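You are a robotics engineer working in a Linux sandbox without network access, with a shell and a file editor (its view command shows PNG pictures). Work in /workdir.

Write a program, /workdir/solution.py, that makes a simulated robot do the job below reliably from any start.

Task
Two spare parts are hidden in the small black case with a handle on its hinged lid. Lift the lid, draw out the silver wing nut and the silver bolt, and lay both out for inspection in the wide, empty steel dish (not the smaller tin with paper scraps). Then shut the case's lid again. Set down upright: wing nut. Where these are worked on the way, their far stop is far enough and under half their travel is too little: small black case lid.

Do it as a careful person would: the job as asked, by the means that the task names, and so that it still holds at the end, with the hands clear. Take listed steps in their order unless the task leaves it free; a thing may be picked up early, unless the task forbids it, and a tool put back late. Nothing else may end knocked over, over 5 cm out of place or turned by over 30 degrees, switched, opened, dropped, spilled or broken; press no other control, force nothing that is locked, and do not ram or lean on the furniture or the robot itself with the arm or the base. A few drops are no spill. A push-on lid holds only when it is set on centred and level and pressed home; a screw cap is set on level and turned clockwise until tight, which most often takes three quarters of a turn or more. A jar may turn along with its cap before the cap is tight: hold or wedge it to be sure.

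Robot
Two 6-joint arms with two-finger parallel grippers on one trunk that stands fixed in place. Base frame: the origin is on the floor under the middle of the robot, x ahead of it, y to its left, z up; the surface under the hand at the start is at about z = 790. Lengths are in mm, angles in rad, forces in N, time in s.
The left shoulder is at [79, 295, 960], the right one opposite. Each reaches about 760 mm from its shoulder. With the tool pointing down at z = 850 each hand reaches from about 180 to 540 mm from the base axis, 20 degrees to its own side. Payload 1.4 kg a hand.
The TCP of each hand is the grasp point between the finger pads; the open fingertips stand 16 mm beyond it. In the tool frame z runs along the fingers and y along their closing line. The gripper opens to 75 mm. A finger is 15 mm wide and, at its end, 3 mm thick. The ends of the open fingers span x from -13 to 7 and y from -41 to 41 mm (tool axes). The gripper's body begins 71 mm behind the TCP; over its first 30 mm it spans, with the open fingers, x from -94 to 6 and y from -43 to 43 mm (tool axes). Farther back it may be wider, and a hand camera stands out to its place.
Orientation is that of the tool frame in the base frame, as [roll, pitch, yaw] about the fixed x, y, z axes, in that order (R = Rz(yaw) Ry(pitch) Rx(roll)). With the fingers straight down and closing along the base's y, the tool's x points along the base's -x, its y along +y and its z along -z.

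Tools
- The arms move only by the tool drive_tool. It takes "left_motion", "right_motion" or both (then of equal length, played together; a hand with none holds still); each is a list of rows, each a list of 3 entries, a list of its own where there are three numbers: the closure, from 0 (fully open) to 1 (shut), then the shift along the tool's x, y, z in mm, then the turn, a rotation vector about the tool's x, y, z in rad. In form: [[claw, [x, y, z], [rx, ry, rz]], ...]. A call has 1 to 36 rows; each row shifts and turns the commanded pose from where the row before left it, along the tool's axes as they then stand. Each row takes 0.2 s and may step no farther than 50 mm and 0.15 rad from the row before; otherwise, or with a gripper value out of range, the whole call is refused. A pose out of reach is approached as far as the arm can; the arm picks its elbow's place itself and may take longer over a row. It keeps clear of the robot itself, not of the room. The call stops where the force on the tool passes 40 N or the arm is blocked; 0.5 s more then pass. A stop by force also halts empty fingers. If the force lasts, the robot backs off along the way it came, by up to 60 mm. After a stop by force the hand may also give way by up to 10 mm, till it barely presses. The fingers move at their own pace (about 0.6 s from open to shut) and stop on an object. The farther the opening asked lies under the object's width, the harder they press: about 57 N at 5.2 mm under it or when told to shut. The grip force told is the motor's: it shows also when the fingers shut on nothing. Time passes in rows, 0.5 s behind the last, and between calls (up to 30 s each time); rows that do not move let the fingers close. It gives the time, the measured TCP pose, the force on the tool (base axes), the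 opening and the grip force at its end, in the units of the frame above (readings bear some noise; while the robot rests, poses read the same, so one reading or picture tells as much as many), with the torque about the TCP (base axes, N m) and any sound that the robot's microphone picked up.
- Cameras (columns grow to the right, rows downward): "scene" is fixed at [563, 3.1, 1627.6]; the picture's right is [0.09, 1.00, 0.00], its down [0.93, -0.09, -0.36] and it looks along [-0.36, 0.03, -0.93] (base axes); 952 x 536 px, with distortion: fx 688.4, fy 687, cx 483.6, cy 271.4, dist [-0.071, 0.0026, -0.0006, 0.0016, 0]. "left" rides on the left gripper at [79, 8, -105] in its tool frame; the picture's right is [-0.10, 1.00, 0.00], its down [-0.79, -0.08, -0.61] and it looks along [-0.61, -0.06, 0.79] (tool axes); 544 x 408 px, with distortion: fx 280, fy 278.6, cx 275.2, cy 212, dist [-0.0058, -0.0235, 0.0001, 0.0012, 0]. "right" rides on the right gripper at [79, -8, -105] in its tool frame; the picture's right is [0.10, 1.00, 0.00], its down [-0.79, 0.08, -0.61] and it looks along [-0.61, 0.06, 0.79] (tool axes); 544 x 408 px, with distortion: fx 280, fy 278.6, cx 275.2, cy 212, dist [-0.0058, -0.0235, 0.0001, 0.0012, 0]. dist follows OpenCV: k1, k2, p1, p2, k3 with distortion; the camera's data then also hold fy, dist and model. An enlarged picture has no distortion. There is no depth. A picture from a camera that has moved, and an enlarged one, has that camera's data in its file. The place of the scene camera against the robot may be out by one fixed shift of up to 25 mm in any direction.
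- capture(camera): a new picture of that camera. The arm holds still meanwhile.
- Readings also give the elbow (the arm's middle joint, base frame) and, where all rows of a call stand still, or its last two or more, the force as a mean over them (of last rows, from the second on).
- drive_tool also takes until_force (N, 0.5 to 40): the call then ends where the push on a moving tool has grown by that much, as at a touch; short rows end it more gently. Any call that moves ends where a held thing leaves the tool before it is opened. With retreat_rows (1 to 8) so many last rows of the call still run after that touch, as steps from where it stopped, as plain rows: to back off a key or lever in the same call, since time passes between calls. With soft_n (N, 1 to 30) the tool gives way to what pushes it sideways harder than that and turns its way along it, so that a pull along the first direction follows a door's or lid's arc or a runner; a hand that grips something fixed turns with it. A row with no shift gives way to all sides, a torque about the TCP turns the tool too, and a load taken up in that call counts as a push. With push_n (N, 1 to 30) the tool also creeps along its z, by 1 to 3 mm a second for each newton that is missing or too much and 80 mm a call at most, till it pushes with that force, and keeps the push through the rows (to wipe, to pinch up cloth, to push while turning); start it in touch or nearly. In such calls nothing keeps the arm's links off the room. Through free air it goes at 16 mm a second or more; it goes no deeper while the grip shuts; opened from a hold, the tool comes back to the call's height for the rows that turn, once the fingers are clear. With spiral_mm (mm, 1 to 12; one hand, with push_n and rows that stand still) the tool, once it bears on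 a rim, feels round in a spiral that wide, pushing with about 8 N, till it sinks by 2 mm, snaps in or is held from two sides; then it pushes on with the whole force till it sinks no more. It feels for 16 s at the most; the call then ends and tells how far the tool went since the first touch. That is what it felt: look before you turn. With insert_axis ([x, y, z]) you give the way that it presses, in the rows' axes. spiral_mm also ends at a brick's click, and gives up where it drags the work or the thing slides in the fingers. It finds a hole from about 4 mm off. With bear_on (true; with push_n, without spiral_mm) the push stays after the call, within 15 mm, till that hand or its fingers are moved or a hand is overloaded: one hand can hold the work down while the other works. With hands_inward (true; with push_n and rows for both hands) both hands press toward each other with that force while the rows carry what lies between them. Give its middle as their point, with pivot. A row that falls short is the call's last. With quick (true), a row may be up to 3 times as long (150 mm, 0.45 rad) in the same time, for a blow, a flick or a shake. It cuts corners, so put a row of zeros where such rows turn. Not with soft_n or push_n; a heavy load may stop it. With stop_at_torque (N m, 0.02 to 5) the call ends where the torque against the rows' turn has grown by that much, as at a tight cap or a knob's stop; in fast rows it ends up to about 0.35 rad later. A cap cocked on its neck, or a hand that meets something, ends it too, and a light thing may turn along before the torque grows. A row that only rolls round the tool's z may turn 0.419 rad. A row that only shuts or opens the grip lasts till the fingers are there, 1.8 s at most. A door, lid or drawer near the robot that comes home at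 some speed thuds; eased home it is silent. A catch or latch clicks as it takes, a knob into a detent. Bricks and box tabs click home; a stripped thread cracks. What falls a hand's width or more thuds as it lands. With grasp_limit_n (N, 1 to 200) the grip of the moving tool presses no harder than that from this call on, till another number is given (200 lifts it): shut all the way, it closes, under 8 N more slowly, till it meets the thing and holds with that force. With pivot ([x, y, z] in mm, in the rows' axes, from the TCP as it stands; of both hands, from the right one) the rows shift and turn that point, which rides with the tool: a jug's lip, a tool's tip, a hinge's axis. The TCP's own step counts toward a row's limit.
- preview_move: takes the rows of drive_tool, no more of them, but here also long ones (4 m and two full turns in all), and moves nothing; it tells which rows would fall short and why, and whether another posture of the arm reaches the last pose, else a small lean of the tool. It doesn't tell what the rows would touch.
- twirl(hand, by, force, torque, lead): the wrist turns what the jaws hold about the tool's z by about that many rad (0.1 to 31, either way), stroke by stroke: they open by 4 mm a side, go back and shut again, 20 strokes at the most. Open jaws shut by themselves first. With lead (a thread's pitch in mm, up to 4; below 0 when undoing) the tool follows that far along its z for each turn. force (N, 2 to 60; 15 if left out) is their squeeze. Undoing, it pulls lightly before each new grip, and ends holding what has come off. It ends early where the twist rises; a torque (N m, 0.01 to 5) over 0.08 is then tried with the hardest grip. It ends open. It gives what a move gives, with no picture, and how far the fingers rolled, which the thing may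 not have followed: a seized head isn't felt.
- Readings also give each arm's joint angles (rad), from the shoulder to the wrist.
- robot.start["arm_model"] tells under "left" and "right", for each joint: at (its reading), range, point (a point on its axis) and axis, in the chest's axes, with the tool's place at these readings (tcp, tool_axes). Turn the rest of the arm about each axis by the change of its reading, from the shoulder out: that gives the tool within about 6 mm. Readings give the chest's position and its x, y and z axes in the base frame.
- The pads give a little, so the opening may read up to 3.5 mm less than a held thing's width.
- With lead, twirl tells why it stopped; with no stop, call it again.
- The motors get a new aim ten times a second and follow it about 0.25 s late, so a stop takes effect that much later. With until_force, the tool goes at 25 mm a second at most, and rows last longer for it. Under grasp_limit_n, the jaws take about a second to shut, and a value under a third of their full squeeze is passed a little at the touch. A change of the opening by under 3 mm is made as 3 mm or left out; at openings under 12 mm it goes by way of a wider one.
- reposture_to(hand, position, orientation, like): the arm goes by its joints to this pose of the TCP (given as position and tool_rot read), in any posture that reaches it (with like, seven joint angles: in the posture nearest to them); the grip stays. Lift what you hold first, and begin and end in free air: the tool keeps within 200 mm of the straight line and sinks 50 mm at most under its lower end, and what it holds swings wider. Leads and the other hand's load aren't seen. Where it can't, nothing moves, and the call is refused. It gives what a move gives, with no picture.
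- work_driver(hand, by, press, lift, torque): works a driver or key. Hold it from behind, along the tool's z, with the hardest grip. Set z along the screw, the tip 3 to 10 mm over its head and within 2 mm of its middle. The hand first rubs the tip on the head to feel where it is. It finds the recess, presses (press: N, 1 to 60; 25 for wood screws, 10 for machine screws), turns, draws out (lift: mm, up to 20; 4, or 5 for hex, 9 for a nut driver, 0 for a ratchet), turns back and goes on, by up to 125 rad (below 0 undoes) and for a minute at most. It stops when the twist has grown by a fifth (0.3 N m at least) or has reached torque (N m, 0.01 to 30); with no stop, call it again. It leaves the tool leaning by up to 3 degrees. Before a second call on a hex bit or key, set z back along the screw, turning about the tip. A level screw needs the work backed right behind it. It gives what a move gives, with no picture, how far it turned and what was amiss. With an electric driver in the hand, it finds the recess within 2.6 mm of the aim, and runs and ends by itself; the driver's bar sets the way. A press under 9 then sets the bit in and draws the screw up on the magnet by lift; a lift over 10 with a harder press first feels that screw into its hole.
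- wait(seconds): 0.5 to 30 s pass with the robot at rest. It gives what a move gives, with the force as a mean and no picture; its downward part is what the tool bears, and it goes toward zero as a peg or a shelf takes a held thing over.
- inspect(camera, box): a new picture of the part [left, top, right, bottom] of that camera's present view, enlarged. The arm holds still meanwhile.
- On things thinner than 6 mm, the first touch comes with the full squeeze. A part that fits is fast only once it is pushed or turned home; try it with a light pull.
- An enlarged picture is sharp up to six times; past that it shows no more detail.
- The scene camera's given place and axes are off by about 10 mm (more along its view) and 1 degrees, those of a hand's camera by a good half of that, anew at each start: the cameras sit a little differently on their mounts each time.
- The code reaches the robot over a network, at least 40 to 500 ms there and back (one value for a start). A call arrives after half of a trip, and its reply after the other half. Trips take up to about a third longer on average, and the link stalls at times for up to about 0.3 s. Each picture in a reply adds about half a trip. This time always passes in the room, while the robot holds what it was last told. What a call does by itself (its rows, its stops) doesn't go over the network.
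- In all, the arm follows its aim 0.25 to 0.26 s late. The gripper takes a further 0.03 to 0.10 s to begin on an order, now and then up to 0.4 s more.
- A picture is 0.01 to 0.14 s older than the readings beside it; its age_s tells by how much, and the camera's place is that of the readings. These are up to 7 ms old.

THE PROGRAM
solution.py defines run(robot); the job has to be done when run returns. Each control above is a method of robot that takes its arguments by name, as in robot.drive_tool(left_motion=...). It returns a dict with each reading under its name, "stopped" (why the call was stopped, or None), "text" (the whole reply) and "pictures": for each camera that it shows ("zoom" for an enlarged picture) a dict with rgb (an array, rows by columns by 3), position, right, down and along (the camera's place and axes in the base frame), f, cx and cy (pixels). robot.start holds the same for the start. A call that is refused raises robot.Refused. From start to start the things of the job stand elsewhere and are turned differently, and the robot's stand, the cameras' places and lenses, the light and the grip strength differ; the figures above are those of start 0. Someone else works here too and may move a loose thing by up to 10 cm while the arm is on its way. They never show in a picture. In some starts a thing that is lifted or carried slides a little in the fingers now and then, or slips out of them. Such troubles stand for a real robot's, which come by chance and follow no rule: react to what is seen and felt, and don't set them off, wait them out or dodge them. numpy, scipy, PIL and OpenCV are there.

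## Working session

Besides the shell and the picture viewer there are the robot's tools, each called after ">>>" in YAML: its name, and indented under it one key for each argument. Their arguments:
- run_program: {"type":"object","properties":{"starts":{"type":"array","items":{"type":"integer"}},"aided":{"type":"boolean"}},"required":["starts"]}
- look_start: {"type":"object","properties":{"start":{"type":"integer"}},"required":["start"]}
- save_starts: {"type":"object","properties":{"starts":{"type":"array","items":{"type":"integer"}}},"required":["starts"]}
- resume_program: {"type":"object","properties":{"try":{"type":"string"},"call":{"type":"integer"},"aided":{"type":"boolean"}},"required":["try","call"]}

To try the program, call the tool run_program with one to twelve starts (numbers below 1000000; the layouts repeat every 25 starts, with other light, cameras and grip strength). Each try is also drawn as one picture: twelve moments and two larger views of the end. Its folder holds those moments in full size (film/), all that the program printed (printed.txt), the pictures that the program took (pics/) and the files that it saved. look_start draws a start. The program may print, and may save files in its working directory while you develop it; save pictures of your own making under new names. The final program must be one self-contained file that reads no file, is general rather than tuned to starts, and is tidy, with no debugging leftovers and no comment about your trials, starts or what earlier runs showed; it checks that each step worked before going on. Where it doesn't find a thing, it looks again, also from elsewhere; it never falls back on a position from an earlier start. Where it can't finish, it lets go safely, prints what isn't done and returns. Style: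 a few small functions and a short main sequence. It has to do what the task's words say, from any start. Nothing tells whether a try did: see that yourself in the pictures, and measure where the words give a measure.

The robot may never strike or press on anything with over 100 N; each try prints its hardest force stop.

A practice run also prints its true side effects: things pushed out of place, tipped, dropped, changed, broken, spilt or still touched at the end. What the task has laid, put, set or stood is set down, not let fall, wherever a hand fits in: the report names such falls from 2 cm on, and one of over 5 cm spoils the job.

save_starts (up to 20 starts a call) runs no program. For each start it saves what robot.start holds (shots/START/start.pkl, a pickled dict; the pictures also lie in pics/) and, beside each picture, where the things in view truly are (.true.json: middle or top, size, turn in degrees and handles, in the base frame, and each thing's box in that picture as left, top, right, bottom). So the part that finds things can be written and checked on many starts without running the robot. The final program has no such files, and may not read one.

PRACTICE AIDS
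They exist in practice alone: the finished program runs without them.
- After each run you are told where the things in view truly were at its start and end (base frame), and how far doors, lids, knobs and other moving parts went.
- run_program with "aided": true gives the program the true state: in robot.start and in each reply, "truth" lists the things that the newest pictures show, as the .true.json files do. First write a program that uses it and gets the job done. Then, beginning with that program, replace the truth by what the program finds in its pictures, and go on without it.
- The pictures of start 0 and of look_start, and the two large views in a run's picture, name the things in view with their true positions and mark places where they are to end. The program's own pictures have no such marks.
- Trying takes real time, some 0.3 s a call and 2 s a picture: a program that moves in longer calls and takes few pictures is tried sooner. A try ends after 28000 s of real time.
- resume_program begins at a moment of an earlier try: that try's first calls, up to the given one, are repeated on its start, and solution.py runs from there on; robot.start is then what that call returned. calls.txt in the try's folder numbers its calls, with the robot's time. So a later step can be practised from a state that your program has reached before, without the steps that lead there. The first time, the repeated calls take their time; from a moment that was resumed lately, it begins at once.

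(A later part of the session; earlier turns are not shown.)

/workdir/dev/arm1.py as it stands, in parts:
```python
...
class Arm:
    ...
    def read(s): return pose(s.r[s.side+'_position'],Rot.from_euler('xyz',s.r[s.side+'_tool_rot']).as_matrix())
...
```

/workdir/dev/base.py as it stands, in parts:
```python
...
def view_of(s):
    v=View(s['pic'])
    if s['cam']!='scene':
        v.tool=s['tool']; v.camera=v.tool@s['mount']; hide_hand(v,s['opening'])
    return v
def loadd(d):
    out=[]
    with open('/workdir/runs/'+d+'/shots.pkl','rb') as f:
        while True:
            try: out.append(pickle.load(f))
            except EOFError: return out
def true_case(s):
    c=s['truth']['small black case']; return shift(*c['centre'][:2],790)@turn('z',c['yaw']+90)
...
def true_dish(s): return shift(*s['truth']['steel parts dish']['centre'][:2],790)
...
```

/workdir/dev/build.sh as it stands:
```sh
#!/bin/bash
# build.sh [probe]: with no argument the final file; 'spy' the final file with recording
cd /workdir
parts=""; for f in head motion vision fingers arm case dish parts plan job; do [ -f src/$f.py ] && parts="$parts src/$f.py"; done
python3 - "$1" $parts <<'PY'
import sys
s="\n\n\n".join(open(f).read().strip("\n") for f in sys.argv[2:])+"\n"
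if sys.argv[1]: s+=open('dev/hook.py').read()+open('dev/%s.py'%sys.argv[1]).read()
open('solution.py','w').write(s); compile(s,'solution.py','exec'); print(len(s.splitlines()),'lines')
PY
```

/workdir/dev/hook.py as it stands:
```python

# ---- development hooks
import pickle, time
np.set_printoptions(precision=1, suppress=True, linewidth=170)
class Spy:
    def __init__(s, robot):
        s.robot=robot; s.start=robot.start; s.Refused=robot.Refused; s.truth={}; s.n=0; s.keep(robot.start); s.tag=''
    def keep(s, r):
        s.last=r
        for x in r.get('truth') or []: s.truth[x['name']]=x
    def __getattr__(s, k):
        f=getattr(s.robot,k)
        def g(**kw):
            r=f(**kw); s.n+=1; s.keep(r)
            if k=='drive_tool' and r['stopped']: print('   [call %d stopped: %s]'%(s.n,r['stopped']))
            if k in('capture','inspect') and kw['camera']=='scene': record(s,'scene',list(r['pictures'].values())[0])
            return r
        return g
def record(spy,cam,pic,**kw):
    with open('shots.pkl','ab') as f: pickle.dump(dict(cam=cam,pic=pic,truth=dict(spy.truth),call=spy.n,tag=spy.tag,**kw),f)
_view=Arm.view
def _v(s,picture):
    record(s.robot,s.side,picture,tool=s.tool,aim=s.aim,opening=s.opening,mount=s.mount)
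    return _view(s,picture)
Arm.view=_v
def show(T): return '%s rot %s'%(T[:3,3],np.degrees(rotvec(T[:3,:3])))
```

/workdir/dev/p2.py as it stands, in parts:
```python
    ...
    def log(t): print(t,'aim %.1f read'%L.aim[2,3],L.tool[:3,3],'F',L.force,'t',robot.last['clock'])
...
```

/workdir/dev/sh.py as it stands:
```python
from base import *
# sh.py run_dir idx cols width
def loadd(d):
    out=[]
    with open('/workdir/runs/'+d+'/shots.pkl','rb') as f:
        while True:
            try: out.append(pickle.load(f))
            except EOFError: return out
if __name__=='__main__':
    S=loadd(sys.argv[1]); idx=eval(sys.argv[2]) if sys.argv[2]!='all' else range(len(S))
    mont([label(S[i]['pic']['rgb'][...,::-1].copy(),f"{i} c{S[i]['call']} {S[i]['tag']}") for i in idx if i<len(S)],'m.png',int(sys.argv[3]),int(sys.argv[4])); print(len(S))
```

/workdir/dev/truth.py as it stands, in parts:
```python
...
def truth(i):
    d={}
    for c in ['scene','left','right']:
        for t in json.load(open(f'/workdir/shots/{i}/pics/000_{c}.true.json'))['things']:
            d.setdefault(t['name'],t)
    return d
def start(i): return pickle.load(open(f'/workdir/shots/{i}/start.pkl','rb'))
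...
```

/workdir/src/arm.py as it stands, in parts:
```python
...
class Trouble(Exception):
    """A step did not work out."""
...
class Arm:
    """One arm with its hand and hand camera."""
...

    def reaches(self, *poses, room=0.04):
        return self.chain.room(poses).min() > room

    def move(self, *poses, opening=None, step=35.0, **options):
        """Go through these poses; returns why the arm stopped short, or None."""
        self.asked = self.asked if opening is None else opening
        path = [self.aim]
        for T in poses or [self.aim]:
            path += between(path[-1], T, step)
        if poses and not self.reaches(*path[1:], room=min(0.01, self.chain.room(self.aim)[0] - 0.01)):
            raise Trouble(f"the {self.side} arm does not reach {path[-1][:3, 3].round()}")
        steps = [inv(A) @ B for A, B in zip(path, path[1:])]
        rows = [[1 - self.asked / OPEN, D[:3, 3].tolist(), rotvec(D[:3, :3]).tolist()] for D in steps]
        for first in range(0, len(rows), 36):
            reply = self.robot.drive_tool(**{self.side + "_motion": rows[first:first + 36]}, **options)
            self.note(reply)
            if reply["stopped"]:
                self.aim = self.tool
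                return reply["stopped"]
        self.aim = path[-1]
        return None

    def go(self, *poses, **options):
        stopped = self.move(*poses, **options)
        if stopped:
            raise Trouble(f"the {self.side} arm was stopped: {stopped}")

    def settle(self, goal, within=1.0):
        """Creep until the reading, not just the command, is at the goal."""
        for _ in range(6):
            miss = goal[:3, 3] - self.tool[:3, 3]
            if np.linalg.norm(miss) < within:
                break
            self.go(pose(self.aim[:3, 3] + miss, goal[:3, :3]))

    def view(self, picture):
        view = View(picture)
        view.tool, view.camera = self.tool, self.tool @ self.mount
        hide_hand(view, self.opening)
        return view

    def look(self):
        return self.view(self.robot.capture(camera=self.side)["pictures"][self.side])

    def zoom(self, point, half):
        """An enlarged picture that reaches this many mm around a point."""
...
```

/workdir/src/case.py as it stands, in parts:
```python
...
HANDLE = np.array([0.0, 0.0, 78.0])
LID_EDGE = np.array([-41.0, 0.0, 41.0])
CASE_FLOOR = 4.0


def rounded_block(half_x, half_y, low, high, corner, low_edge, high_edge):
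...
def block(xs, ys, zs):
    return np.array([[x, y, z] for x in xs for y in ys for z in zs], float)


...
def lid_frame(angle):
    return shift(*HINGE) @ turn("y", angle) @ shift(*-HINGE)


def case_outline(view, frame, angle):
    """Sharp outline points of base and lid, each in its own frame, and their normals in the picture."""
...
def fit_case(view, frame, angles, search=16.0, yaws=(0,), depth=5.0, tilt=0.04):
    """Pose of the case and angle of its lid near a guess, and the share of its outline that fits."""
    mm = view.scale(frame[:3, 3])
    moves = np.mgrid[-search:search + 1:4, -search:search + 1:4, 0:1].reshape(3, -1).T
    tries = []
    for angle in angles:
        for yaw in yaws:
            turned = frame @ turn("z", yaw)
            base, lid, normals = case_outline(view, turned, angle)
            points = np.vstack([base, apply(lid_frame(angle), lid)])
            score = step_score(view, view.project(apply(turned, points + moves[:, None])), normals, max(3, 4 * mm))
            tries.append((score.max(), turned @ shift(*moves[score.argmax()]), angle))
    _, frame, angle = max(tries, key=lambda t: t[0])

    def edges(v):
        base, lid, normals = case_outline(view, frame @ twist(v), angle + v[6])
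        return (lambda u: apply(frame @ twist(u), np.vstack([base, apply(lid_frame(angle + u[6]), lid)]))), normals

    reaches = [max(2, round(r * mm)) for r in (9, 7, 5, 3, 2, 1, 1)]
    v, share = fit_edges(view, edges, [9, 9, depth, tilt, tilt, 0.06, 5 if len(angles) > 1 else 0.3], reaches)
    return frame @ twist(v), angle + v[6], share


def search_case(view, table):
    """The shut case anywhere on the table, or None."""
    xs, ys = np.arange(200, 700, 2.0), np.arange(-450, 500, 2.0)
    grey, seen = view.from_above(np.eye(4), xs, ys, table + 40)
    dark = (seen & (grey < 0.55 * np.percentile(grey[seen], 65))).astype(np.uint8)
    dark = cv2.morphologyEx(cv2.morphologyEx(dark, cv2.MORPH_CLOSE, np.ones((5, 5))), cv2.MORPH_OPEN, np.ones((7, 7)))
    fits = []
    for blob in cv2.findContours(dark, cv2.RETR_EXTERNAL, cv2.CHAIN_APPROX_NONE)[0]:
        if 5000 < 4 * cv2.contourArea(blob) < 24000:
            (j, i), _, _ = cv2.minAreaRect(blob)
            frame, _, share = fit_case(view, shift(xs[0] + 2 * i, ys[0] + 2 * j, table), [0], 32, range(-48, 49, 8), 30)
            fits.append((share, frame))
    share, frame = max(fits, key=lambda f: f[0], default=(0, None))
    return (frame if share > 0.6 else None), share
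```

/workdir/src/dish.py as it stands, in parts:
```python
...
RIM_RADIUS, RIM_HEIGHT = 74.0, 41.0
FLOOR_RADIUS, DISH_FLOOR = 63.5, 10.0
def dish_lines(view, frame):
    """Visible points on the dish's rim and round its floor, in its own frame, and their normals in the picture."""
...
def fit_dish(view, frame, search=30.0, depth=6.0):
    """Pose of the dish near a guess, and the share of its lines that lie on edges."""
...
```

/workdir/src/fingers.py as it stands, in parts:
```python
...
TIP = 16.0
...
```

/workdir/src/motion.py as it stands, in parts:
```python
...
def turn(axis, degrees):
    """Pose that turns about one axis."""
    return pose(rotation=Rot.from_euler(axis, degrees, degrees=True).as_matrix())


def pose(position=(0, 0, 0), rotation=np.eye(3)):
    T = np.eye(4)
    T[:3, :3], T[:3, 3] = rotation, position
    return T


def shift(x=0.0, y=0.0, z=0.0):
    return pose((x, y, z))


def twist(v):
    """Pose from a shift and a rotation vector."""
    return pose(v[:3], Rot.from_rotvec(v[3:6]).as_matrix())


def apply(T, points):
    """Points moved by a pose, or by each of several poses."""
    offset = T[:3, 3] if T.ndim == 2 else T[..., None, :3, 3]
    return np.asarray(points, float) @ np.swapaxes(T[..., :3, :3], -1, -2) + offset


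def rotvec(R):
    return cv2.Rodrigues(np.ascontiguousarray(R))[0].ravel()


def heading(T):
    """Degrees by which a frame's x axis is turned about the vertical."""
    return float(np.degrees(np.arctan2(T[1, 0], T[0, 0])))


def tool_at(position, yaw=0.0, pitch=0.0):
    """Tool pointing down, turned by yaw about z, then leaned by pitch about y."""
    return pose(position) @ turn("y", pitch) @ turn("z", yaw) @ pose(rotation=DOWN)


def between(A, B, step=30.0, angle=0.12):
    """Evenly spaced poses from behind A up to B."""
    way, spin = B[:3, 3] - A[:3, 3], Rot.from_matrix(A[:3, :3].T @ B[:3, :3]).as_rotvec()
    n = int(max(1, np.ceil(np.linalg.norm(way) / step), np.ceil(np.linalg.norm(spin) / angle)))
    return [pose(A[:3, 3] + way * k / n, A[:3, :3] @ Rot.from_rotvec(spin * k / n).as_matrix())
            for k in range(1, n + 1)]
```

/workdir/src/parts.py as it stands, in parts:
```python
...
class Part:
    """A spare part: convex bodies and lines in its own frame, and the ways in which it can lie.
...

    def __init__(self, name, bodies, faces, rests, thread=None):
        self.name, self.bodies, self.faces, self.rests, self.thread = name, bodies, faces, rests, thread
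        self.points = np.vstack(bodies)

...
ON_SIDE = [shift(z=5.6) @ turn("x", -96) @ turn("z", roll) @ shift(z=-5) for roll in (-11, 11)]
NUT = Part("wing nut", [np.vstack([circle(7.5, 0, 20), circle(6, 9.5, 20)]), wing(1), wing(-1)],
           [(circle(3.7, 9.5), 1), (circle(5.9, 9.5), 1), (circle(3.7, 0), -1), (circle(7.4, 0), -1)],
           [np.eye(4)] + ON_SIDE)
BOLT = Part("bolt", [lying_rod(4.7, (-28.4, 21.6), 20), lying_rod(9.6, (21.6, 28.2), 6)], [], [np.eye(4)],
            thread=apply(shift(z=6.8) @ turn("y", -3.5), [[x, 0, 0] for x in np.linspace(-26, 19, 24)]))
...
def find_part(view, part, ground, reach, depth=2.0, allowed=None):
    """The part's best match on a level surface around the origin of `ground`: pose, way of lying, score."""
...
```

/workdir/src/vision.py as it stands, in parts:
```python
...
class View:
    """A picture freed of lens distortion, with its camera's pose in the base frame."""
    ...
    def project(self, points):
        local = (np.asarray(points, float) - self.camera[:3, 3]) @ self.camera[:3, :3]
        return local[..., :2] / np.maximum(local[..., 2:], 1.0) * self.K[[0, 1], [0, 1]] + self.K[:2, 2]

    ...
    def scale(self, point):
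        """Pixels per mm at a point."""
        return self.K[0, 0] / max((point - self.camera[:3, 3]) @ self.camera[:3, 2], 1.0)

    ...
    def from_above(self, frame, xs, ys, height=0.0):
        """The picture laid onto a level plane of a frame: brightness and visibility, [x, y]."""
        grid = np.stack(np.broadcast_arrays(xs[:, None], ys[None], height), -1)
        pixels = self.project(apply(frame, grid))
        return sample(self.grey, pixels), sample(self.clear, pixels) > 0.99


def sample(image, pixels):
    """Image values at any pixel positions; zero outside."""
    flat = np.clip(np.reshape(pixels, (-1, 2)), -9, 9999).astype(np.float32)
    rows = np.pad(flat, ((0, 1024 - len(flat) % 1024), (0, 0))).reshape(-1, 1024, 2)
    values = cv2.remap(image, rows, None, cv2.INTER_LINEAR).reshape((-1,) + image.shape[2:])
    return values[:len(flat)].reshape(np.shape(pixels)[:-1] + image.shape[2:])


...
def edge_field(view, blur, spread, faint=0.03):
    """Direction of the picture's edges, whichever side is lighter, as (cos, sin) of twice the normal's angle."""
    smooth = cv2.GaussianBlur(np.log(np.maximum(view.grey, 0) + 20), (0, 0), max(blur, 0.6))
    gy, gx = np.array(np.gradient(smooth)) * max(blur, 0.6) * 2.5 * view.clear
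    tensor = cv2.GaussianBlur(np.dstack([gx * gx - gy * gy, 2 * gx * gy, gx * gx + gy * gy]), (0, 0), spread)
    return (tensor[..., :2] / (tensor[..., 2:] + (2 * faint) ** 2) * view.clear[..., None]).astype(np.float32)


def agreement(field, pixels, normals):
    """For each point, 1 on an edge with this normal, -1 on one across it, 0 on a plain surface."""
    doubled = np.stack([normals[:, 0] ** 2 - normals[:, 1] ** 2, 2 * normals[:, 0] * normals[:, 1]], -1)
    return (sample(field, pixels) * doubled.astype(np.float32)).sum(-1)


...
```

```bash
cd /workdir
python3 - <<'EOF'
s=open('/workdir/src/arm.py').read()
s=s.replace("""            if reply["stopped"]:
                self.aim = self.tool
                return reply["stopped"]
""","""            if reply["stopped"]:
                way = [T for A, B in zip(path, path[1:]) for T in [A] + between(A, B, 1.0, 0.01)]
                self.aim = min(way, key=lambda T: apart(T, self.tool))
                return reply["stopped"]
""")
s=s.replace('''    def settle(self, goal, within=1.0):
        """Creep until the reading, not just the command, is at the goal."""
        for _ in range(6):
            miss = goal[:3, 3] - self.tool[:3, 3]
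            if np.linalg.norm(miss) < within:
                break
            self.go(pose(self.aim[:3, 3] + miss, goal[:3, :3]))
''','''    def lag(self):
        """The shift that makes up for how far the tool trails its command."""
        return shift(*(self.aim[:3, 3] - self.tool[:3, 3]))

    def approach(self, *poses, **options):
        """Go through poses that lie in a line, each time making up for the lag on the way so far."""
        self.go(poses[0], **options)
        for T in poses[1:]:
            self.go(self.lag() @ T, step=12)

    def touch_down(self, goal):
        """Lower the tool straight down toward a pose until it meets something."""
        self.approach(shift(z=32) @ goal, shift(z=20) @ goal, shift(z=11) @ goal)
        if not self.move(shift(z=-40) @ self.aim, step=5, until_force=5):
            raise Trouble("the hand felt no surface under it")
''')
open('/workdir/src/arm.py','w').write(s)
s=open('/workdir/src/motion.py').read()
s=s.replace('''def tool_at(''','''def apart(A, B):
    """Distance between two poses, with a radian counted as 100 mm."""
    return np.linalg.norm(A[:3, 3] - B[:3, 3]) + 100 * np.linalg.norm(rotvec(A[:3, :3].T @ B[:3, :3]))


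def level(T, z):
    """A frame set upright at a height."""
    return shift(T[0, 3], T[1, 3], z) @ turn("z", heading(T))


def tool_at(''')
s+='''

def through(poses, step=30.0):
    """The poses with evenly spaced ones between them."""
    return [poses[0]] + [T for A, B in zip(poses, poses[1:]) for T in between(A, B, step)]
'''
open('/workdir/src/motion.py','w').write(s)
s=open('/workdir/src/arm.py').read()
s=s.replace("""        path = [self.aim]
        for T in poses or [self.aim]:
            path += between(path[-1], T, step)
""","""        path = through([self.aim, *(poses or [self.aim])], step)
""")
s=s.replace("""                way = [T for A, B in zip(path, path[1:]) for T in [A] + between(A, B, 1.0, 0.01)]
                self.aim = min(way, key=lambda T: apart(T, self.tool))
""","""                self.aim = min(through(path, 1.0), key=lambda T: apart(T, self.tool))
""")
open('/workdir/src/arm.py','w').write(s)

s=open('/workdir/src/case.py').read()
s=s.replace('''    return frame @ twist(v), angle + v[6], share

''','''    base, lid, _ = case_outline(view, frame @ twist(v), angle + v[6])
    points = apply(frame @ twist(v), np.vstack([base, apply(lid_frame(angle + v[6]), lid)]))
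    return CaseFit((share - 0.5) * sample(view.clear, view.project(points)).sum(), share, frame @ twist(v), angle + v[6])


def read_case(view, frame, **options):
    """The best fit of the case with its lid shut, ajar or at its stop."""
    return max((fit_case(view, frame, angles, **options) for angles in ([0], range(40, 96, 3), [100])),
               key=lambda fit: fit.evidence)

''')
s=s.replace('''CASE_FLOOR = 4.0
''','''CASE_FLOOR = 4.0
CaseFit = namedtuple("CaseFit", "evidence share frame lid")
''')
s=s[:s.index("def search_case")]+'''def search_case(view):
    """The case anywhere on the table, or None."""
    xs, ys = np.arange(200, 700, 2.0), np.arange(-450, 500, 2.0)
    grey, seen = view.from_above(np.eye(4), xs, ys, TABLE + 40)
    dark = (seen & (grey < 0.55 * np.percentile(grey[seen], 65))).astype(np.uint8)
    dark = cv2.morphologyEx(cv2.morphologyEx(dark, cv2.MORPH_CLOSE, np.ones((5, 5))), cv2.MORPH_OPEN, np.ones((7, 7)))
    fits = []
    for blob in cv2.findContours(dark, cv2.RETR_EXTERNAL, cv2.CHAIN_APPROX_NONE)[0]:
        if 5000 < 4 * cv2.contourArea(blob) < 32000:
            (j, i), _, _ = cv2.minAreaRect(blob)
            guess = shift(xs[0] + 2 * i, ys[0] + 2 * j, TABLE)
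            fits += [fit_case(view, guess, [lid], 48, range(-48, 49, 8), 30) for lid in (0, 75, 100)]
    return max((fit for fit in fits if fit.share > 0.8), key=lambda fit: fit.evidence, default=None)
'''
open('/workdir/src/case.py','w').write(s)
EOF
cat >> src/dish.py <<'EOF'


def search_dish(view):
    """The dish anywhere on the table, or None."""
    middle = shift(420, 0, TABLE)
    mm = view.scale(middle[:3, 3])
    field = edge_field(view, 0.7 * mm, 3 * mm)
    points, normals = dish_lines(view, middle)
    spots = np.mgrid[-160:201:5, -400:401:5, 0:1].reshape(3, -1).T
    scores = agreement(field, view.project(apply(middle, points + spots[:, None])), normals).sum(1)
    fits = []
    for _ in range(4):
        best = spots[scores.argmax()]
        fits.append(fit_dish(view, middle @ shift(*best), 24, 25))
        scores[np.linalg.norm(spots - best, axis=1) < 60] = -np.inf
    frame, share = max(fits, key=lambda fit: fit[1])
    return frame if share > 0.7 else None
EOF
cat > src/head.py <<'EOF'
from collections import namedtuple
from itertools import product

import cv2
import numpy as np
from numpy.linalg import inv
from scipy.ndimage import gaussian_filter1d
from scipy.spatial.transform import Rotation as Rot

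TABLE = 790.0
OPEN = 75.0
EOF
cd dev; cat > t.py <<'EOF'
from base import *
import base
_f=base.fit_dish; log=[]
def f(*a):
    r=_f(*a); log.append(round(r[1],2)); return r
base.fit_dish=f
def test(name,v,C0,D0):
    t=time.time(); log.clear(); F=search_case(v); t1=time.time(); D=search_dish(v)
    print(name,'case',None if F is None else (F.frame[:3,3]-C0,F.lid.round(),F.share.round(2)),'dish',None if D is None else D[:3,3]-D0,np.array(log),round(t1-t,1),round(time.time()-t1,1))
for i in range(15):
    s=start(i); T=truth(i); test(i,View(s['pictures']['scene']),np.r_[T['small black case']['centre'][:2],790],np.r_[T['steel parts dish']['centre'][:2],790])
for d in ('008_start1','009_start6','009_start14'):
    for s in loadd(d):
        if s['cam']=='scene' or s['tag'] in('dish','top'): test(d+s['tag'],view_of(s),true_case(s)[:3,3],true_dish(s)[:3,3])
EOF
python3 t.py
```

```text
0 case (array([-16.99,  13.34,   2.44]), np.float64(0.0), np.float64(1.0)) dish [-22.07  13.67  -3.79] [0.98 0.45 0.21 0.28] 1.0 0.4
1 case (array([-17.38,   5.23, -23.2 ]), np.float64(0.0), np.float64(1.0)) dish None [0.56 0.28 0.24 0.16] 0.2 0.3
2 case None dish None [0.64 0.28 0.17 0.32] 0.0 0.3
3 case (array([24.85,  0.12, 10.49]), np.float64(-0.0), np.float64(1.0)) dish [22.45 -0.58  4.88] [0.95 0.44 0.32 0.29] 0.5 0.3
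4 case (array([ 6.94, -4.29, -6.69]), np.float64(-0.0), np.float64(0.91)) dish [  2.28   5.89 -55.76] [0.87 0.29 0.28 0.26] 1.0 0.4
5 case (array([11.54, 14.29, 21.2 ]), np.float64(100.0), np.float64(0.87)) dish [ 8.62 14.87  2.01] [0.94 0.39 0.26 0.27] 0.5 0.3
6 case None dish [ -5.35 -15.62 -18.03] [0.94 0.32 0.32 0.26] 0.3 0.3
7 case None dish [-18.81  14.78 -28.08] [0.99 0.32 0.2  0.28] 0.5 0.4
8 case (array([-13.28,  10.46, -16.22]), np.float64(-0.0), np.float64(1.0)) dish [-15.64  11.25 -19.69] [0.91 0.28 0.31 0.49] 0.5 0.3
9 case (array([-20.93,  25.98, -16.11]), np.float64(0.0), np.float64(1.0)) dish [-26.41  25.43 -23.04] [0.94 0.32 0.28 0.4 ] 1.1 0.4
10 case (array([-20.11,  -7.21,   1.34]), np.float64(0.0), np.float64(1.0)) dish None [0.49 0.32 0.21 0.23] 0.7 0.3
11 case (array([ -9.54,   2.6 , -12.11]), np.float64(-0.0), np.float64(1.0)) dish [-11.86   1.34 -14.94] [0.97 0.44 0.27 0.4 ] 1.1 0.4
12 case (array([ 12.94, -18.99,   3.87]), np.float64(-0.0), np.float64(1.0)) dish None [0.55 0.32 0.3  0.26] 0.2 0.3
13 case (array([13.08,  4.45, -8.6 ]), np.float64(0.0), np.float64(1.0)) dish None [0.65 0.24 0.27 0.34] 0.9 0.3
14 case (array([ 288.69, -126.92,   -1.7 ]), np.float64(100.0), np.float64(0.82)) dish None [0.61 0.34 0.46 0.33] 0.7 0.4
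008_start1parked case (array([-17.49,   5.18, -22.9 ]), np.float64(0.0), np.float64(1.0)) dish [-15.02   4.48 -33.85] [0.94 0.31 0.24 0.17] 0.6 0.3
008_start1dish case None dish [ -5.23 -13.4  -14.25] [0.88 0.34 0.36 0.32] 0.5 0.2
008_start1top case (array([ 0.21, -0.13,  1.94]), np.float64(0.0), np.float64(1.0)) dish None [0.2  0.26 0.32 0.19] 0.3 0.3
009_start6parked case (array([ -9.19, -14.86, -19.99]), np.float64(0.0), np.float64(1.0)) dish [ -5.32 -15.63 -18.19] [0.94 0.34 0.17 0.15] 0.7 0.3
009_start6dish case None dish [-3.24  3.97 -2.19] [0.98 0.41 0.2  0.22] 0.5 0.2
009_start6top case (array([4.24, 1.17, 4.65]), np.float64(-0.0), np.float64(0.98)) dish None [0.25 0.18 0.37 0.3 ] 0.3 0.3
009_start6open case (array([ -8.46, -15.04, -23.91]), np.float64(100.0), np.float64(1.0)) dish [ -5.31 -15.66 -18.22] [0.94 0.47 0.29 0.18] 0.9 0.3
009_start14parked case (array([  9.36, -30.76,   6.5 ]), np.float64(-0.0), np.float64(1.0)) dish [  2.93 -38.29 -18.67] [0.9  0.33 0.45 0.27] 1.1 0.4
009_start14dish case (array([-6.16,  7.8 ,  0.07]), np.float64(0.0), np.float64(0.96)) dish [0.87 4.26 2.37] [0.91 0.43 0.48 0.33] 0.6 0.2
009_start14top case None dish [3.49 2.99 3.36] [1.   0.58 0.2  0.14] 0.3 0.2
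009_start14open case (array([  6.96, -31.54,  -6.95]), np.float64(100.0), np.float64(0.93)) dish [  3.41 -37.95 -17.17] [0.9  0.47 0.33 0.45] 1.3 0.4
```

```bash
cd /workdir && sed -i 's/CaseFit((share - 0.5)/CaseFit((share - 0.65)/; s/if fit.share > 0.8), key=lambda fit: fit.evidence, default=None/if fit.share > 0.85), key=lambda fit: fit.share, default=None/' src/case.py && cat > src/plan.py <<'EOF'
# ---------------------------------------------------------------- what is known, and planning with it

CARRY = TABLE + 64.0  # fingertips at this height pass over the walls of case and dish
Lying = namedtuple("Lying", "spot rest")
Grasp = namedtuple("Grasp", "tool held opening width")


def hand_points(opening):
    """Points all over fingers, gripper body and hand camera, in the tool frame."""
    points = [block(np.linspace(-94, 6, 9), np.linspace(-45, 45, 7), (-71, -100, -130)),
              block((60, 82, 104), (-22, 0, 22), (-90, -112, -134))]
    for z in np.arange(TIP, -70, -6.0):
        back = np.interp(-z, [-16, -12.5, 24.5, 60], [-3.5, -8.5, -40.7, -70])
        outer = opening / 2 + np.interp(-z, [-16, 12.5, 44.5, 71], [2.5, 7.8, 21, 30])
        points.append(block(np.linspace(back, 6.5, int(3 - back / 8)), (-outer, outer), [z]))
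    return np.vstack(points)


def gap_to_box(points, middle, half):
    beyond = np.abs(points - middle) - half
    return np.linalg.norm(np.maximum(beyond, 0), axis=-1) + np.minimum(beyond.max(axis=-1), 0)


class Bench:
    """Where the case, its lid, the dish and the parts were last seen."""

    def __init__(self):
        self.case, self.lid, self.dish, self.parts = None, 0.0, None, {}

    def beside_case(self, points):
        return gap_to_box(apply(inv(self.case), points)[..., :2], 0, (38.5, 68.5))

    def from_dish_middle(self, points):
        return np.linalg.norm(apply(inv(self.dish), points)[..., :2], axis=-1)

    def holder(self, point):
        """What a thing at this point lies in or on."""
        if self.beside_case(point) < 0:
            return "case"
        return "dish" if self.from_dish_middle(point) < RIM_RADIUS - 4 else "table"

    def floor(self, holder):
        return {"case": self.case @ shift(z=CASE_FLOOR), "dish": self.dish @ shift(z=DISH_FLOOR),
                "table": shift(z=TABLE)}[holder]

    def update(self, holder, frame):
        """Note a new pose of the case or the dish; what lies in it goes along."""
        moved = frame @ inv(getattr(self, holder))
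        for part, (spot, rest) in self.parts.items():
            if self.holder(spot[:3, 3]) == holder:
                self.parts[part] = Lying(moved @ spot, rest)
        setattr(self, holder, frame)

    def clearance(self, points, but=None):
        """Least distance of each set of points from case, lid, dish and all parts but one."""
        in_lid = apply(inv(self.case @ lid_frame(self.lid)), points)
        case_z, dish_z = (apply(inv(frame), points)[..., 2] for frame in (self.case, self.dish))
        wall = np.interp(dish_z, [DISH_FLOOR, RIM_HEIGHT], [FLOOR_RADIUS + 2, RIM_RADIUS - 2])
        gaps = [np.maximum(np.abs(self.beside_case(points)) - 1.5, case_z - 36),
                gap_to_box(in_lid, (0, 0, 42), (41, 71, 6)), gap_to_box(in_lid, (0, 0, 64), (4, 40, 18)),
                np.maximum(np.abs(self.from_dish_middle(points) - wall) - 3, dish_z - RIM_HEIGHT - 1)]
        for part, (spot, rest) in self.parts.items():
            if part is not but:
                low, high = part.points.min(0), part.points.max(0)
                gaps.append(gap_to_box(apply(inv(spot @ part.rests[rest]), points), (low + high) / 2, (high - low) / 2))
        return np.min(gaps, axis=(0, -1))

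    def route(self, arm, goal, points, but=None):
        """A way to a pose that the arm can follow and on which these points touch nothing."""
        ends = np.array([arm.aim, goal])
        need = min(10, self.clearance(apply(ends, points), but).min() - 1)
        middle = ends[:, :3, 3].mean(0)
        neutral = arm.facing(middle)
        for height, back, turning in product((0, 110, 170, 220), (0, 50, 110), (False, True)):
            via = [shift(*-back * arm.outward(T[:3, 3]), max(0, TABLE + height - T[2, 3])) @ T for T in ends]
            if turning:
                via.insert(1, shift(*(via[0] + via[1])[:3, 3] / 2 - middle) @ neutral)
            way = np.array(through([arm.aim] + via + [goal], 12))
            if arm.reaches(*way[2:]) and self.clearance(apply(way, points), but).min() > need:
                return [T for T, before in zip(via + [goal], [arm.aim] + via) if apart(T, before) > 0.1] or [goal]
        raise Trouble(f"there is no free way for the {arm.side} arm to {goal[:3, 3].round()}")

    def merit(self, arm, tools, points, part):
        """How comfortable each tool pose, and the pose above it, is for the arm; negative where it fails."""
        above = np.array([hover(T) for T in tools])
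        merit = np.minimum(arm.chain.room(tools), arm.chain.room(above)) / 0.08 - 1
        good = merit > 0
        if good.any():
            merit[good] = np.minimum(merit[good], self.clearance(apply(tools[good], points), part) / 5 - 1)
        return np.minimum(merit, 1.5)

    def places(self, arm, part, grasp, holder, rest=0):
        """Places in the dish or on the table where the arm can set a part down, the best first."""
        if holder == "dish":
            offsets = [(x, y) for x, y in product(range(-33, 34, 11), repeat=2) if 20 < np.hypot(x, y) < 35]
        else:
            ends = self.case[:2, 3], self.dish[:2, 3]
            offsets = [ends[0] + share * (ends[1] - ends[0]) + (x, 0)
                       for share, x in product(np.linspace(0.2, 0.8, 13), (-60, -30, 0, 30))]
        spots = np.array([self.floor(holder) @ shift(x, y) @ turn("z", yaw)
                          for (x, y), yaw in product(offsets, range(0, 360, 20))])
        room = self.clearance(apply(spots @ part.rests[rest], part.points), part)
        good = (room > (12 if holder == "dish" else 24)) & [self.holder(T[:3, 3]) == holder for T in spots]
        spots, room = spots[good], room[good]
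        if not good.any():
            return []
        tools = spots @ part.rests[rest] @ inv(grasp.held)
        merit = self.merit(arm, tools, hand_points(grasp.opening), part)
        turning = np.array([np.linalg.norm(rotvec(T[:3, :3] @ arm.facing(T[:3, 3])[:3, :3].T)) for T in tools])
        order = np.argsort(-merit - np.minimum(room, 45) / 30 + 0.3 * turning)
        return [Lying(spots[i], rest) for i in order if merit[i] > 0]

    def grasps(self, arm, part, lying):
        """The grasps with which the arm can take a part from where it lies, the best first."""
        choices = list(grasp_choices(part, lying.rest))
        tools = np.array([lying.spot @ grasp.tool for grasp, _ in choices])
        merit = self.merit(arm, tools, hand_points(choices[0][0].opening), part)
        order = np.argsort([cost for _, cost in choices] - merit)
        return [choices[i][0] for i in order if merit[i] > 0]


def hover(tool):
    """The pose straight above, with the fingertips at carrying height."""
    return shift(z=CARRY - apply(tool, (0, 0, TIP))[2]) @ tool


def resting_tool(yaw, lean, roll, x=0.0, y=0.0):
    """A leaning tool with its fingertips on the surface at x, y."""
    tool = turn("z", yaw) @ turn("x", roll) @ tool_at((0, 0, 0), 0, -lean)
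    tips = apply(tool, [(6.5, 0, TIP), (-3.5, 0, TIP)])
    return shift(x - tips[:, 0].mean(), y - tips[:, 1].mean(), -tips[:, 2].min()) @ tool


def grasp_choices(part, rest):
    """Ways to take a part, in the frame of its spot, each with a cost."""
    for yaw, lean, roll in product((0, 180), (-5, 5, 15, 25, 32), (0, -8, 8)):
        held = inv(resting_tool(yaw, lean, 0))
        yield Grasp(resting_tool(yaw, lean, roll), held, 32.0, part.width), abs(lean - 12) / 20 + abs(roll) / 16
EOF
python3 - <<'EOF'
s=open('/workdir/src/arm.py').read()
s=s.replace('''    def reaches(self''','''    def outward(self, point):
        """Level direction from the shoulder to a point."""
        way = point[:2] - self.chain.points[0][:2]
        return way / np.linalg.norm(way)

    def facing(self, point, lean=15.0):
        """Tool at a point with its wrist straight, leaning outward."""
        x, y = self.outward(point)
        return pose(point) @ turn("z", np.degrees(np.arctan2(y, x))) @ tool_at((0, 0, 0), 0, -lean)

    def reaches(self''')
open('/workdir/src/arm.py','w').write(s)
s=open('/workdir/src/parts.py').read()
s=s.replace('''name, bodies, faces, rests, thread=None):
        self.name, self.bodies, self.faces, self.rests, self.thread = name, bodies, faces, rests, thread
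        self.points = np.vstack(bodies)''','''name, width, bodies, faces, rests, thread=None):
        self.name, self.width, self.bodies, self.faces = name, width, bodies, faces
        self.rests, self.thread, self.points = rests, thread, np.vstack(bodies)''')
s=s.replace('Part("wing nut", ','Part("wing nut", 13.0, ').replace('Part("bolt", ','Part("bolt", 10.0, ')
open('/workdir/src/parts.py','w').write(s)
EOF
cat > src/job.py <<'EOF'
# ---------------------------------------------------------------- the job

PARK = {"left": tool_at((200, 450, 990)), "right": tool_at((200, -450, 990))}
MATCH = 0.45


class Job:
    def __init__(self, robot):
        self.robot, self.bench = robot, Bench()
        self.arms = [Arm(robot, side) for side in PARK]
        self.left = self.arms[0]

    # -- getting about

    def travel(self, arm, goal, opening=None, part=None, held=None):
        """Move one hand to a pose by a free way, with the other one parked."""
        for other in self.arms:
            if other is not arm:
                self.park(other)
        points = hand_points(max(arm.asked, opening or 0))
        if held is not None:
            points = np.vstack([points, apply(held, part.points)])
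        arm.go(*self.bench.route(arm, goal, points, part), opening=opening)

    def park(self, arm):
        goal = PARK[arm.side]
        if apart(arm.aim, goal) > 5:
            known = self.bench.case is not None and self.bench.dish is not None
            arm.go(*(self.bench.route(arm, goal, hand_points(arm.asked)) if known else [goal]))

    # -- looking

    def overview(self):
        for arm in self.arms:
            self.park(arm)
        return View(self.robot.capture(camera="scene")["pictures"]["scene"])

    def survey(self):
        view = self.overview()
        case, dish = search_case(view), search_dish(view)
        if case is None or dish is None:
            raise Trouble("case or dish is not to be seen")
        self.bench.case, self.bench.lid, self.bench.dish = level(case.frame, TABLE), case.lid, level(dish, TABLE)

    def see_case(self, view, **options):
        fit = read_case(view, self.bench.case, **options)
        print('  case', fit.share, fit.lid, fit.frame[:3, 3])
        if fit.share < 0.75:
            raise Trouble("the case is not where it was")
        self.bench.update("case", fit.frame)
        self.bench.lid = fit.lid

    def see_dish(self, view):
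        frame, share = fit_dish(view, self.bench.dish, 48)
        print('  dish', share, frame[:3, 3])
        if share < 0.65:
            raise Trouble("the dish is not where it was")
        self.bench.update("dish", frame)

    def view_case(self):
        self.travel(self.left, self.bench.case @ tool_at((0, -5, 155), -90, -20), OPEN)
        self.see_case(self.left.look(), search=48, yaws=(-8, 0, 8))

    # -- the lid

    def on_lid(self, point, angle, pitch, back=0.0):
        return self.bench.case @ tool_at(apply(lid_frame(angle), point), -90, pitch) @ shift(z=-back)

    def at_handle(self, angle, back=3.0):
        return self.on_lid(HANDLE, angle, -45 + 0.45 * angle, back)

    def over_handle(self, angle):
        """Where the fingers leave the handle of the raised lid without brushing the lid."""
        return self.at_handle(angle, 68) @ shift(y=-8) @ turn("x", -12)

    def raise_by_handle(self):
        arm = self.left
        self.travel(arm, self.at_handle(0, 50), 34)
        self.see_case(arm.look(), tilt=0.02)
        arm.approach(self.at_handle(0, 18), self.at_handle(0))
        arm.go(opening=16)
        arm.go(*[self.at_handle(a) for a in range(5, 85, 5)])
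        arm.go(opening=22)
        arm.go(self.at_handle(80, 15), self.over_handle(80), step=12)
        self.bench.lid = 76

    def lower_by_handle(self):
        arm, angle = self.left, self.bench.lid
        self.travel(arm, self.over_handle(angle), 26)
        arm.go(self.at_handle(angle, 20), self.at_handle(angle), step=12)
        arm.go(opening=16)
        arm.go(*[self.at_handle(a) for a in np.r_[np.arange(angle, 22, -5), np.arange(20, -2, -1.2)]])
        arm.go(opening=34)
        arm.go(self.at_handle(0, 50), step=15)
        self.bench.lid = 0

    def swing_by_edge(self, goal):
        """Straddle the raised lid's free edge and lead it to an angle."""
        arm, angle = self.left, self.bench.lid
        self.travel(arm, self.on_lid(LID_EDGE, angle, -20, 42), 46)
        self.see_case(arm.look(), tilt=0.02)
        angle = self.bench.lid
        if angle < 40:
            return
        lead = shift(y=-12 if goal > angle else 16)
        arm.go(self.on_lid(LID_EDGE, angle, -20), step=15)
        arm.go(self.on_lid(LID_EDGE, goal, -20) @ lead, step=8)
        arm.go(self.on_lid(LID_EDGE, goal, -20), self.on_lid(LID_EDGE, goal, -20, 42), step=12)
        self.bench.lid = goal

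    def open_lid(self):
        for _ in range(6):
            self.view_case()
            if self.bench.lid > 95:
                return
            if self.bench.lid < 20:
                self.raise_by_handle()
            self.swing_by_edge(100)
        raise Trouble("the lid does not stay open")

    def shut_lid(self):
        for _ in range(6):
            self.view_case()
            if self.bench.lid < 5:
                return
            if self.bench.lid > 84:
                self.swing_by_edge(75)
            else:
                self.lower_by_handle()
        raise Trouble("the lid does not shut")

    # -- the parts

    def spot_part(self, arm, part, ground, reach, depth=2.0):
        """Look closely for a part around the origin of a surface's frame; notes where it lies."""
        view = arm.zoom(ground[:3, 3] + (0, 0, 8), 0.7 * max(reach) + 26)
        holder = self.bench.holder(ground[:3, 3])
        spot, rest, score = find_part(view, part, ground, reach, depth)
        print('  part', part.name, holder, round(score, 2), spot[:3, 3], round(heading(spot)), rest)
        if score < MATCH:
            return False
        self.bench.parts[part] = Lying(spot, rest)
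        return True

    def search_in_case(self, part):
        self.view_case()
        return any(self.spot_part(self.left, part, self.bench.floor("case") @ shift(y=y), (30, 30)) for y in (-30, 30))

    def see_again(self, arm, part, reach=14, depth=2.0, ground=None):
        before = self.bench.parts[part]
        if not self.spot_part(arm, part, before.spot if ground is None else ground, (reach, reach), depth):
            del self.bench.parts[part]
            raise Trouble(f"the {part.name} is not where it was")
        spot, rest = self.bench.parts[part]
        if part is NUT and rest == 0 and spot[:3, 0] @ before.spot[:3, 0] < 0:
            self.bench.parts[part] = Lying(spot @ turn("z", 180), rest)
        return self.bench.parts[part]

    def see_holder(self, arm, point):
        holder = self.bench.holder(point)
        if holder == "case":
            self.see_case(arm.look(), tilt=0.02)
        if holder == "dish":
            self.see_dish(arm.look())

    def destination(self, arm, part, grasp, relay=True):
        """Where to set a part down: in the dish, or else on the table where the other hand can take it there."""
        for place in self.bench.places(arm, part, grasp, "dish"):
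            return place
        if relay:
            for place in self.bench.places(arm, part, grasp, "table")[:6]:
                if self.choose(part, place, relay=False):
                    return place

    def choose(self, part, lying, relay=True):
        """An arm and a grasp that bring a part on toward the dish, or None."""
        options = [(arm, grasp) for arm in self.arms for grasp in self.bench.grasps(arm, part, lying)[:12]]
        for by_relay in {False, relay}:
            for arm, grasp in options:
                if self.destination(arm, part, grasp, by_relay):
                    return arm, grasp

    def pick(self, arm, part, grasp):
        planned = self.bench.parts[part]
        self.travel(arm, hover(planned.spot @ grasp.tool), grasp.opening)
        self.see_holder(arm, planned.spot[:3, 3])
        lying = self.see_again(arm, part, 20)
        for _ in range(3):
            if lying.rest != planned.rest or apart(lying.spot, planned.spot) > 45:
                raise Trouble(f"the {part.name} has been moved")
            arm.touch_down(lying.spot @ grasp.tool)
            height = apply(arm.tool, block((-3.5, 6.5), (-arm.opening / 2, arm.opening / 2), [TIP])) @ lying.spot[:3, 2]
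            lying = self.see_again(arm, part, 10, 0.5, lying.spot @ shift(z=height.min() - lying.spot[:3, 3] @ lying.spot[:3, 2]))
            miss = (inv(lying.spot @ grasp.tool) @ arm.tool)[:3, 3]
            print('  miss', miss)
            if abs(miss[0]) < 3 and abs(miss[1]) < 5:
                break
        arm.go(opening=0)
        print('  grip', arm.opening)
        arm.go(hover(arm.aim) @ shift(), step=12)
        print('  lifted', arm.opening)
        del self.bench.parts[part]
        if abs(arm.opening - grasp.width) > 4.5:
            raise Trouble(f"the {part.name} is not in the hand")

    def place(self, arm, part, grasp):
        lying = self.destination(arm, part, grasp)
        self.travel(arm, hover(lying.spot @ inv(grasp.held)), part=part, held=grasp.held)
        self.bench.parts[part] = lying
        self.see_holder(arm, lying.spot[:3, 3])
        lying = self.bench.parts[part]
        self.spot_part(arm, part, arm.tool @ grasp.held, (4, 4)); self.bench.parts[part] = lying
        arm.touch_down(lying.spot @ inv(grasp.held))
        print('  touched', (inv(lying.spot) @ arm.tool @ grasp.held)[:3, 3])
        arm.go(opening=grasp.opening)
        arm.go(hover(arm.aim), step=12)
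        self.see_again(arm, part, 20)

    def lay_out(self, part):
        self.search_in_case(part)
        for _ in range(4):
            lying = self.bench.parts[part]
            if self.bench.holder(lying.spot[:3, 3]) == "dish" and lying.rest == 0:
                return
            arm, grasp = self.choose(part, lying)
            print('grasp', part.name, arm.side, np.degrees(Rot.from_matrix(grasp.tool[:3, :3]).as_euler('xyz')))
            self.pick(arm, part, grasp)
            self.place(arm, part, grasp)


def run(robot):
    job = Job(robot)
    job.survey()
    job.open_lid()
    for part in (NUT, BOLT):
        job.lay_out(part)
    job.shut_lid()
    job.park(job.left)
EOF
cat > dev/spy.py <<'EOF'
_run=run
def run(robot):
    spy=Spy(robot)
    def wrap(name):
        f=getattr(Job,name)
        def g(s,*a,**k):
            spy.tag=name+' '+' '.join(x.name for x in a if isinstance(x,Part)); print('>',spy.tag,'call',spy.n); t=time.process_time()
            try: return f(s,*a,**k)
            finally:
                if name in('pick','place'): print('   truth',[(n,x['centre'],x.get('yaw'),x.get('tilt'),x.get('foot_top_z')) for n,x in spy.truth.items() if n in('wing nut','bolt')])
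        setattr(Job,name,g)
    for n in 'survey raise_by_handle lower_by_handle swing_by_edge pick place view_case'.split(): wrap(n)
    _run(spy); print('cpu',round(time.process_time()))
EOF
python3 - <<'EOF'
s=open('/workdir/dev/hook.py').read()
s=s.replace("""            if k=='drive_tool' and r['stopped']: print('   [call %d stopped: %s]'%(s.n,r['stopped']))""","""            if r.get('stopped') and 'as much as was asked' not in r['stopped']: print('   [call %d stopped: %s]'%(s.n,r['stopped']))
            if 'heard' in r['text']: print('   [call %d %s]'%(s.n,r['text'][r['text'].index('heard'):][:60].strip()))""")
open('/workdir/dev/hook.py','w').write(s)
EOF
python3 -c "
import numpy as np
exec(open('/workdir/src/head.py').read()); exec(open('/workdir/src/motion.py').read())
print(tool_at((0,0,0),-90,-20)[:3,:3].round(2))"; dev/build.sh spy
```

```text
[[-0.    0.94  0.34]
 [ 1.    0.    0.  ]
 [-0.    0.34 -0.94]]
1101 lines
```

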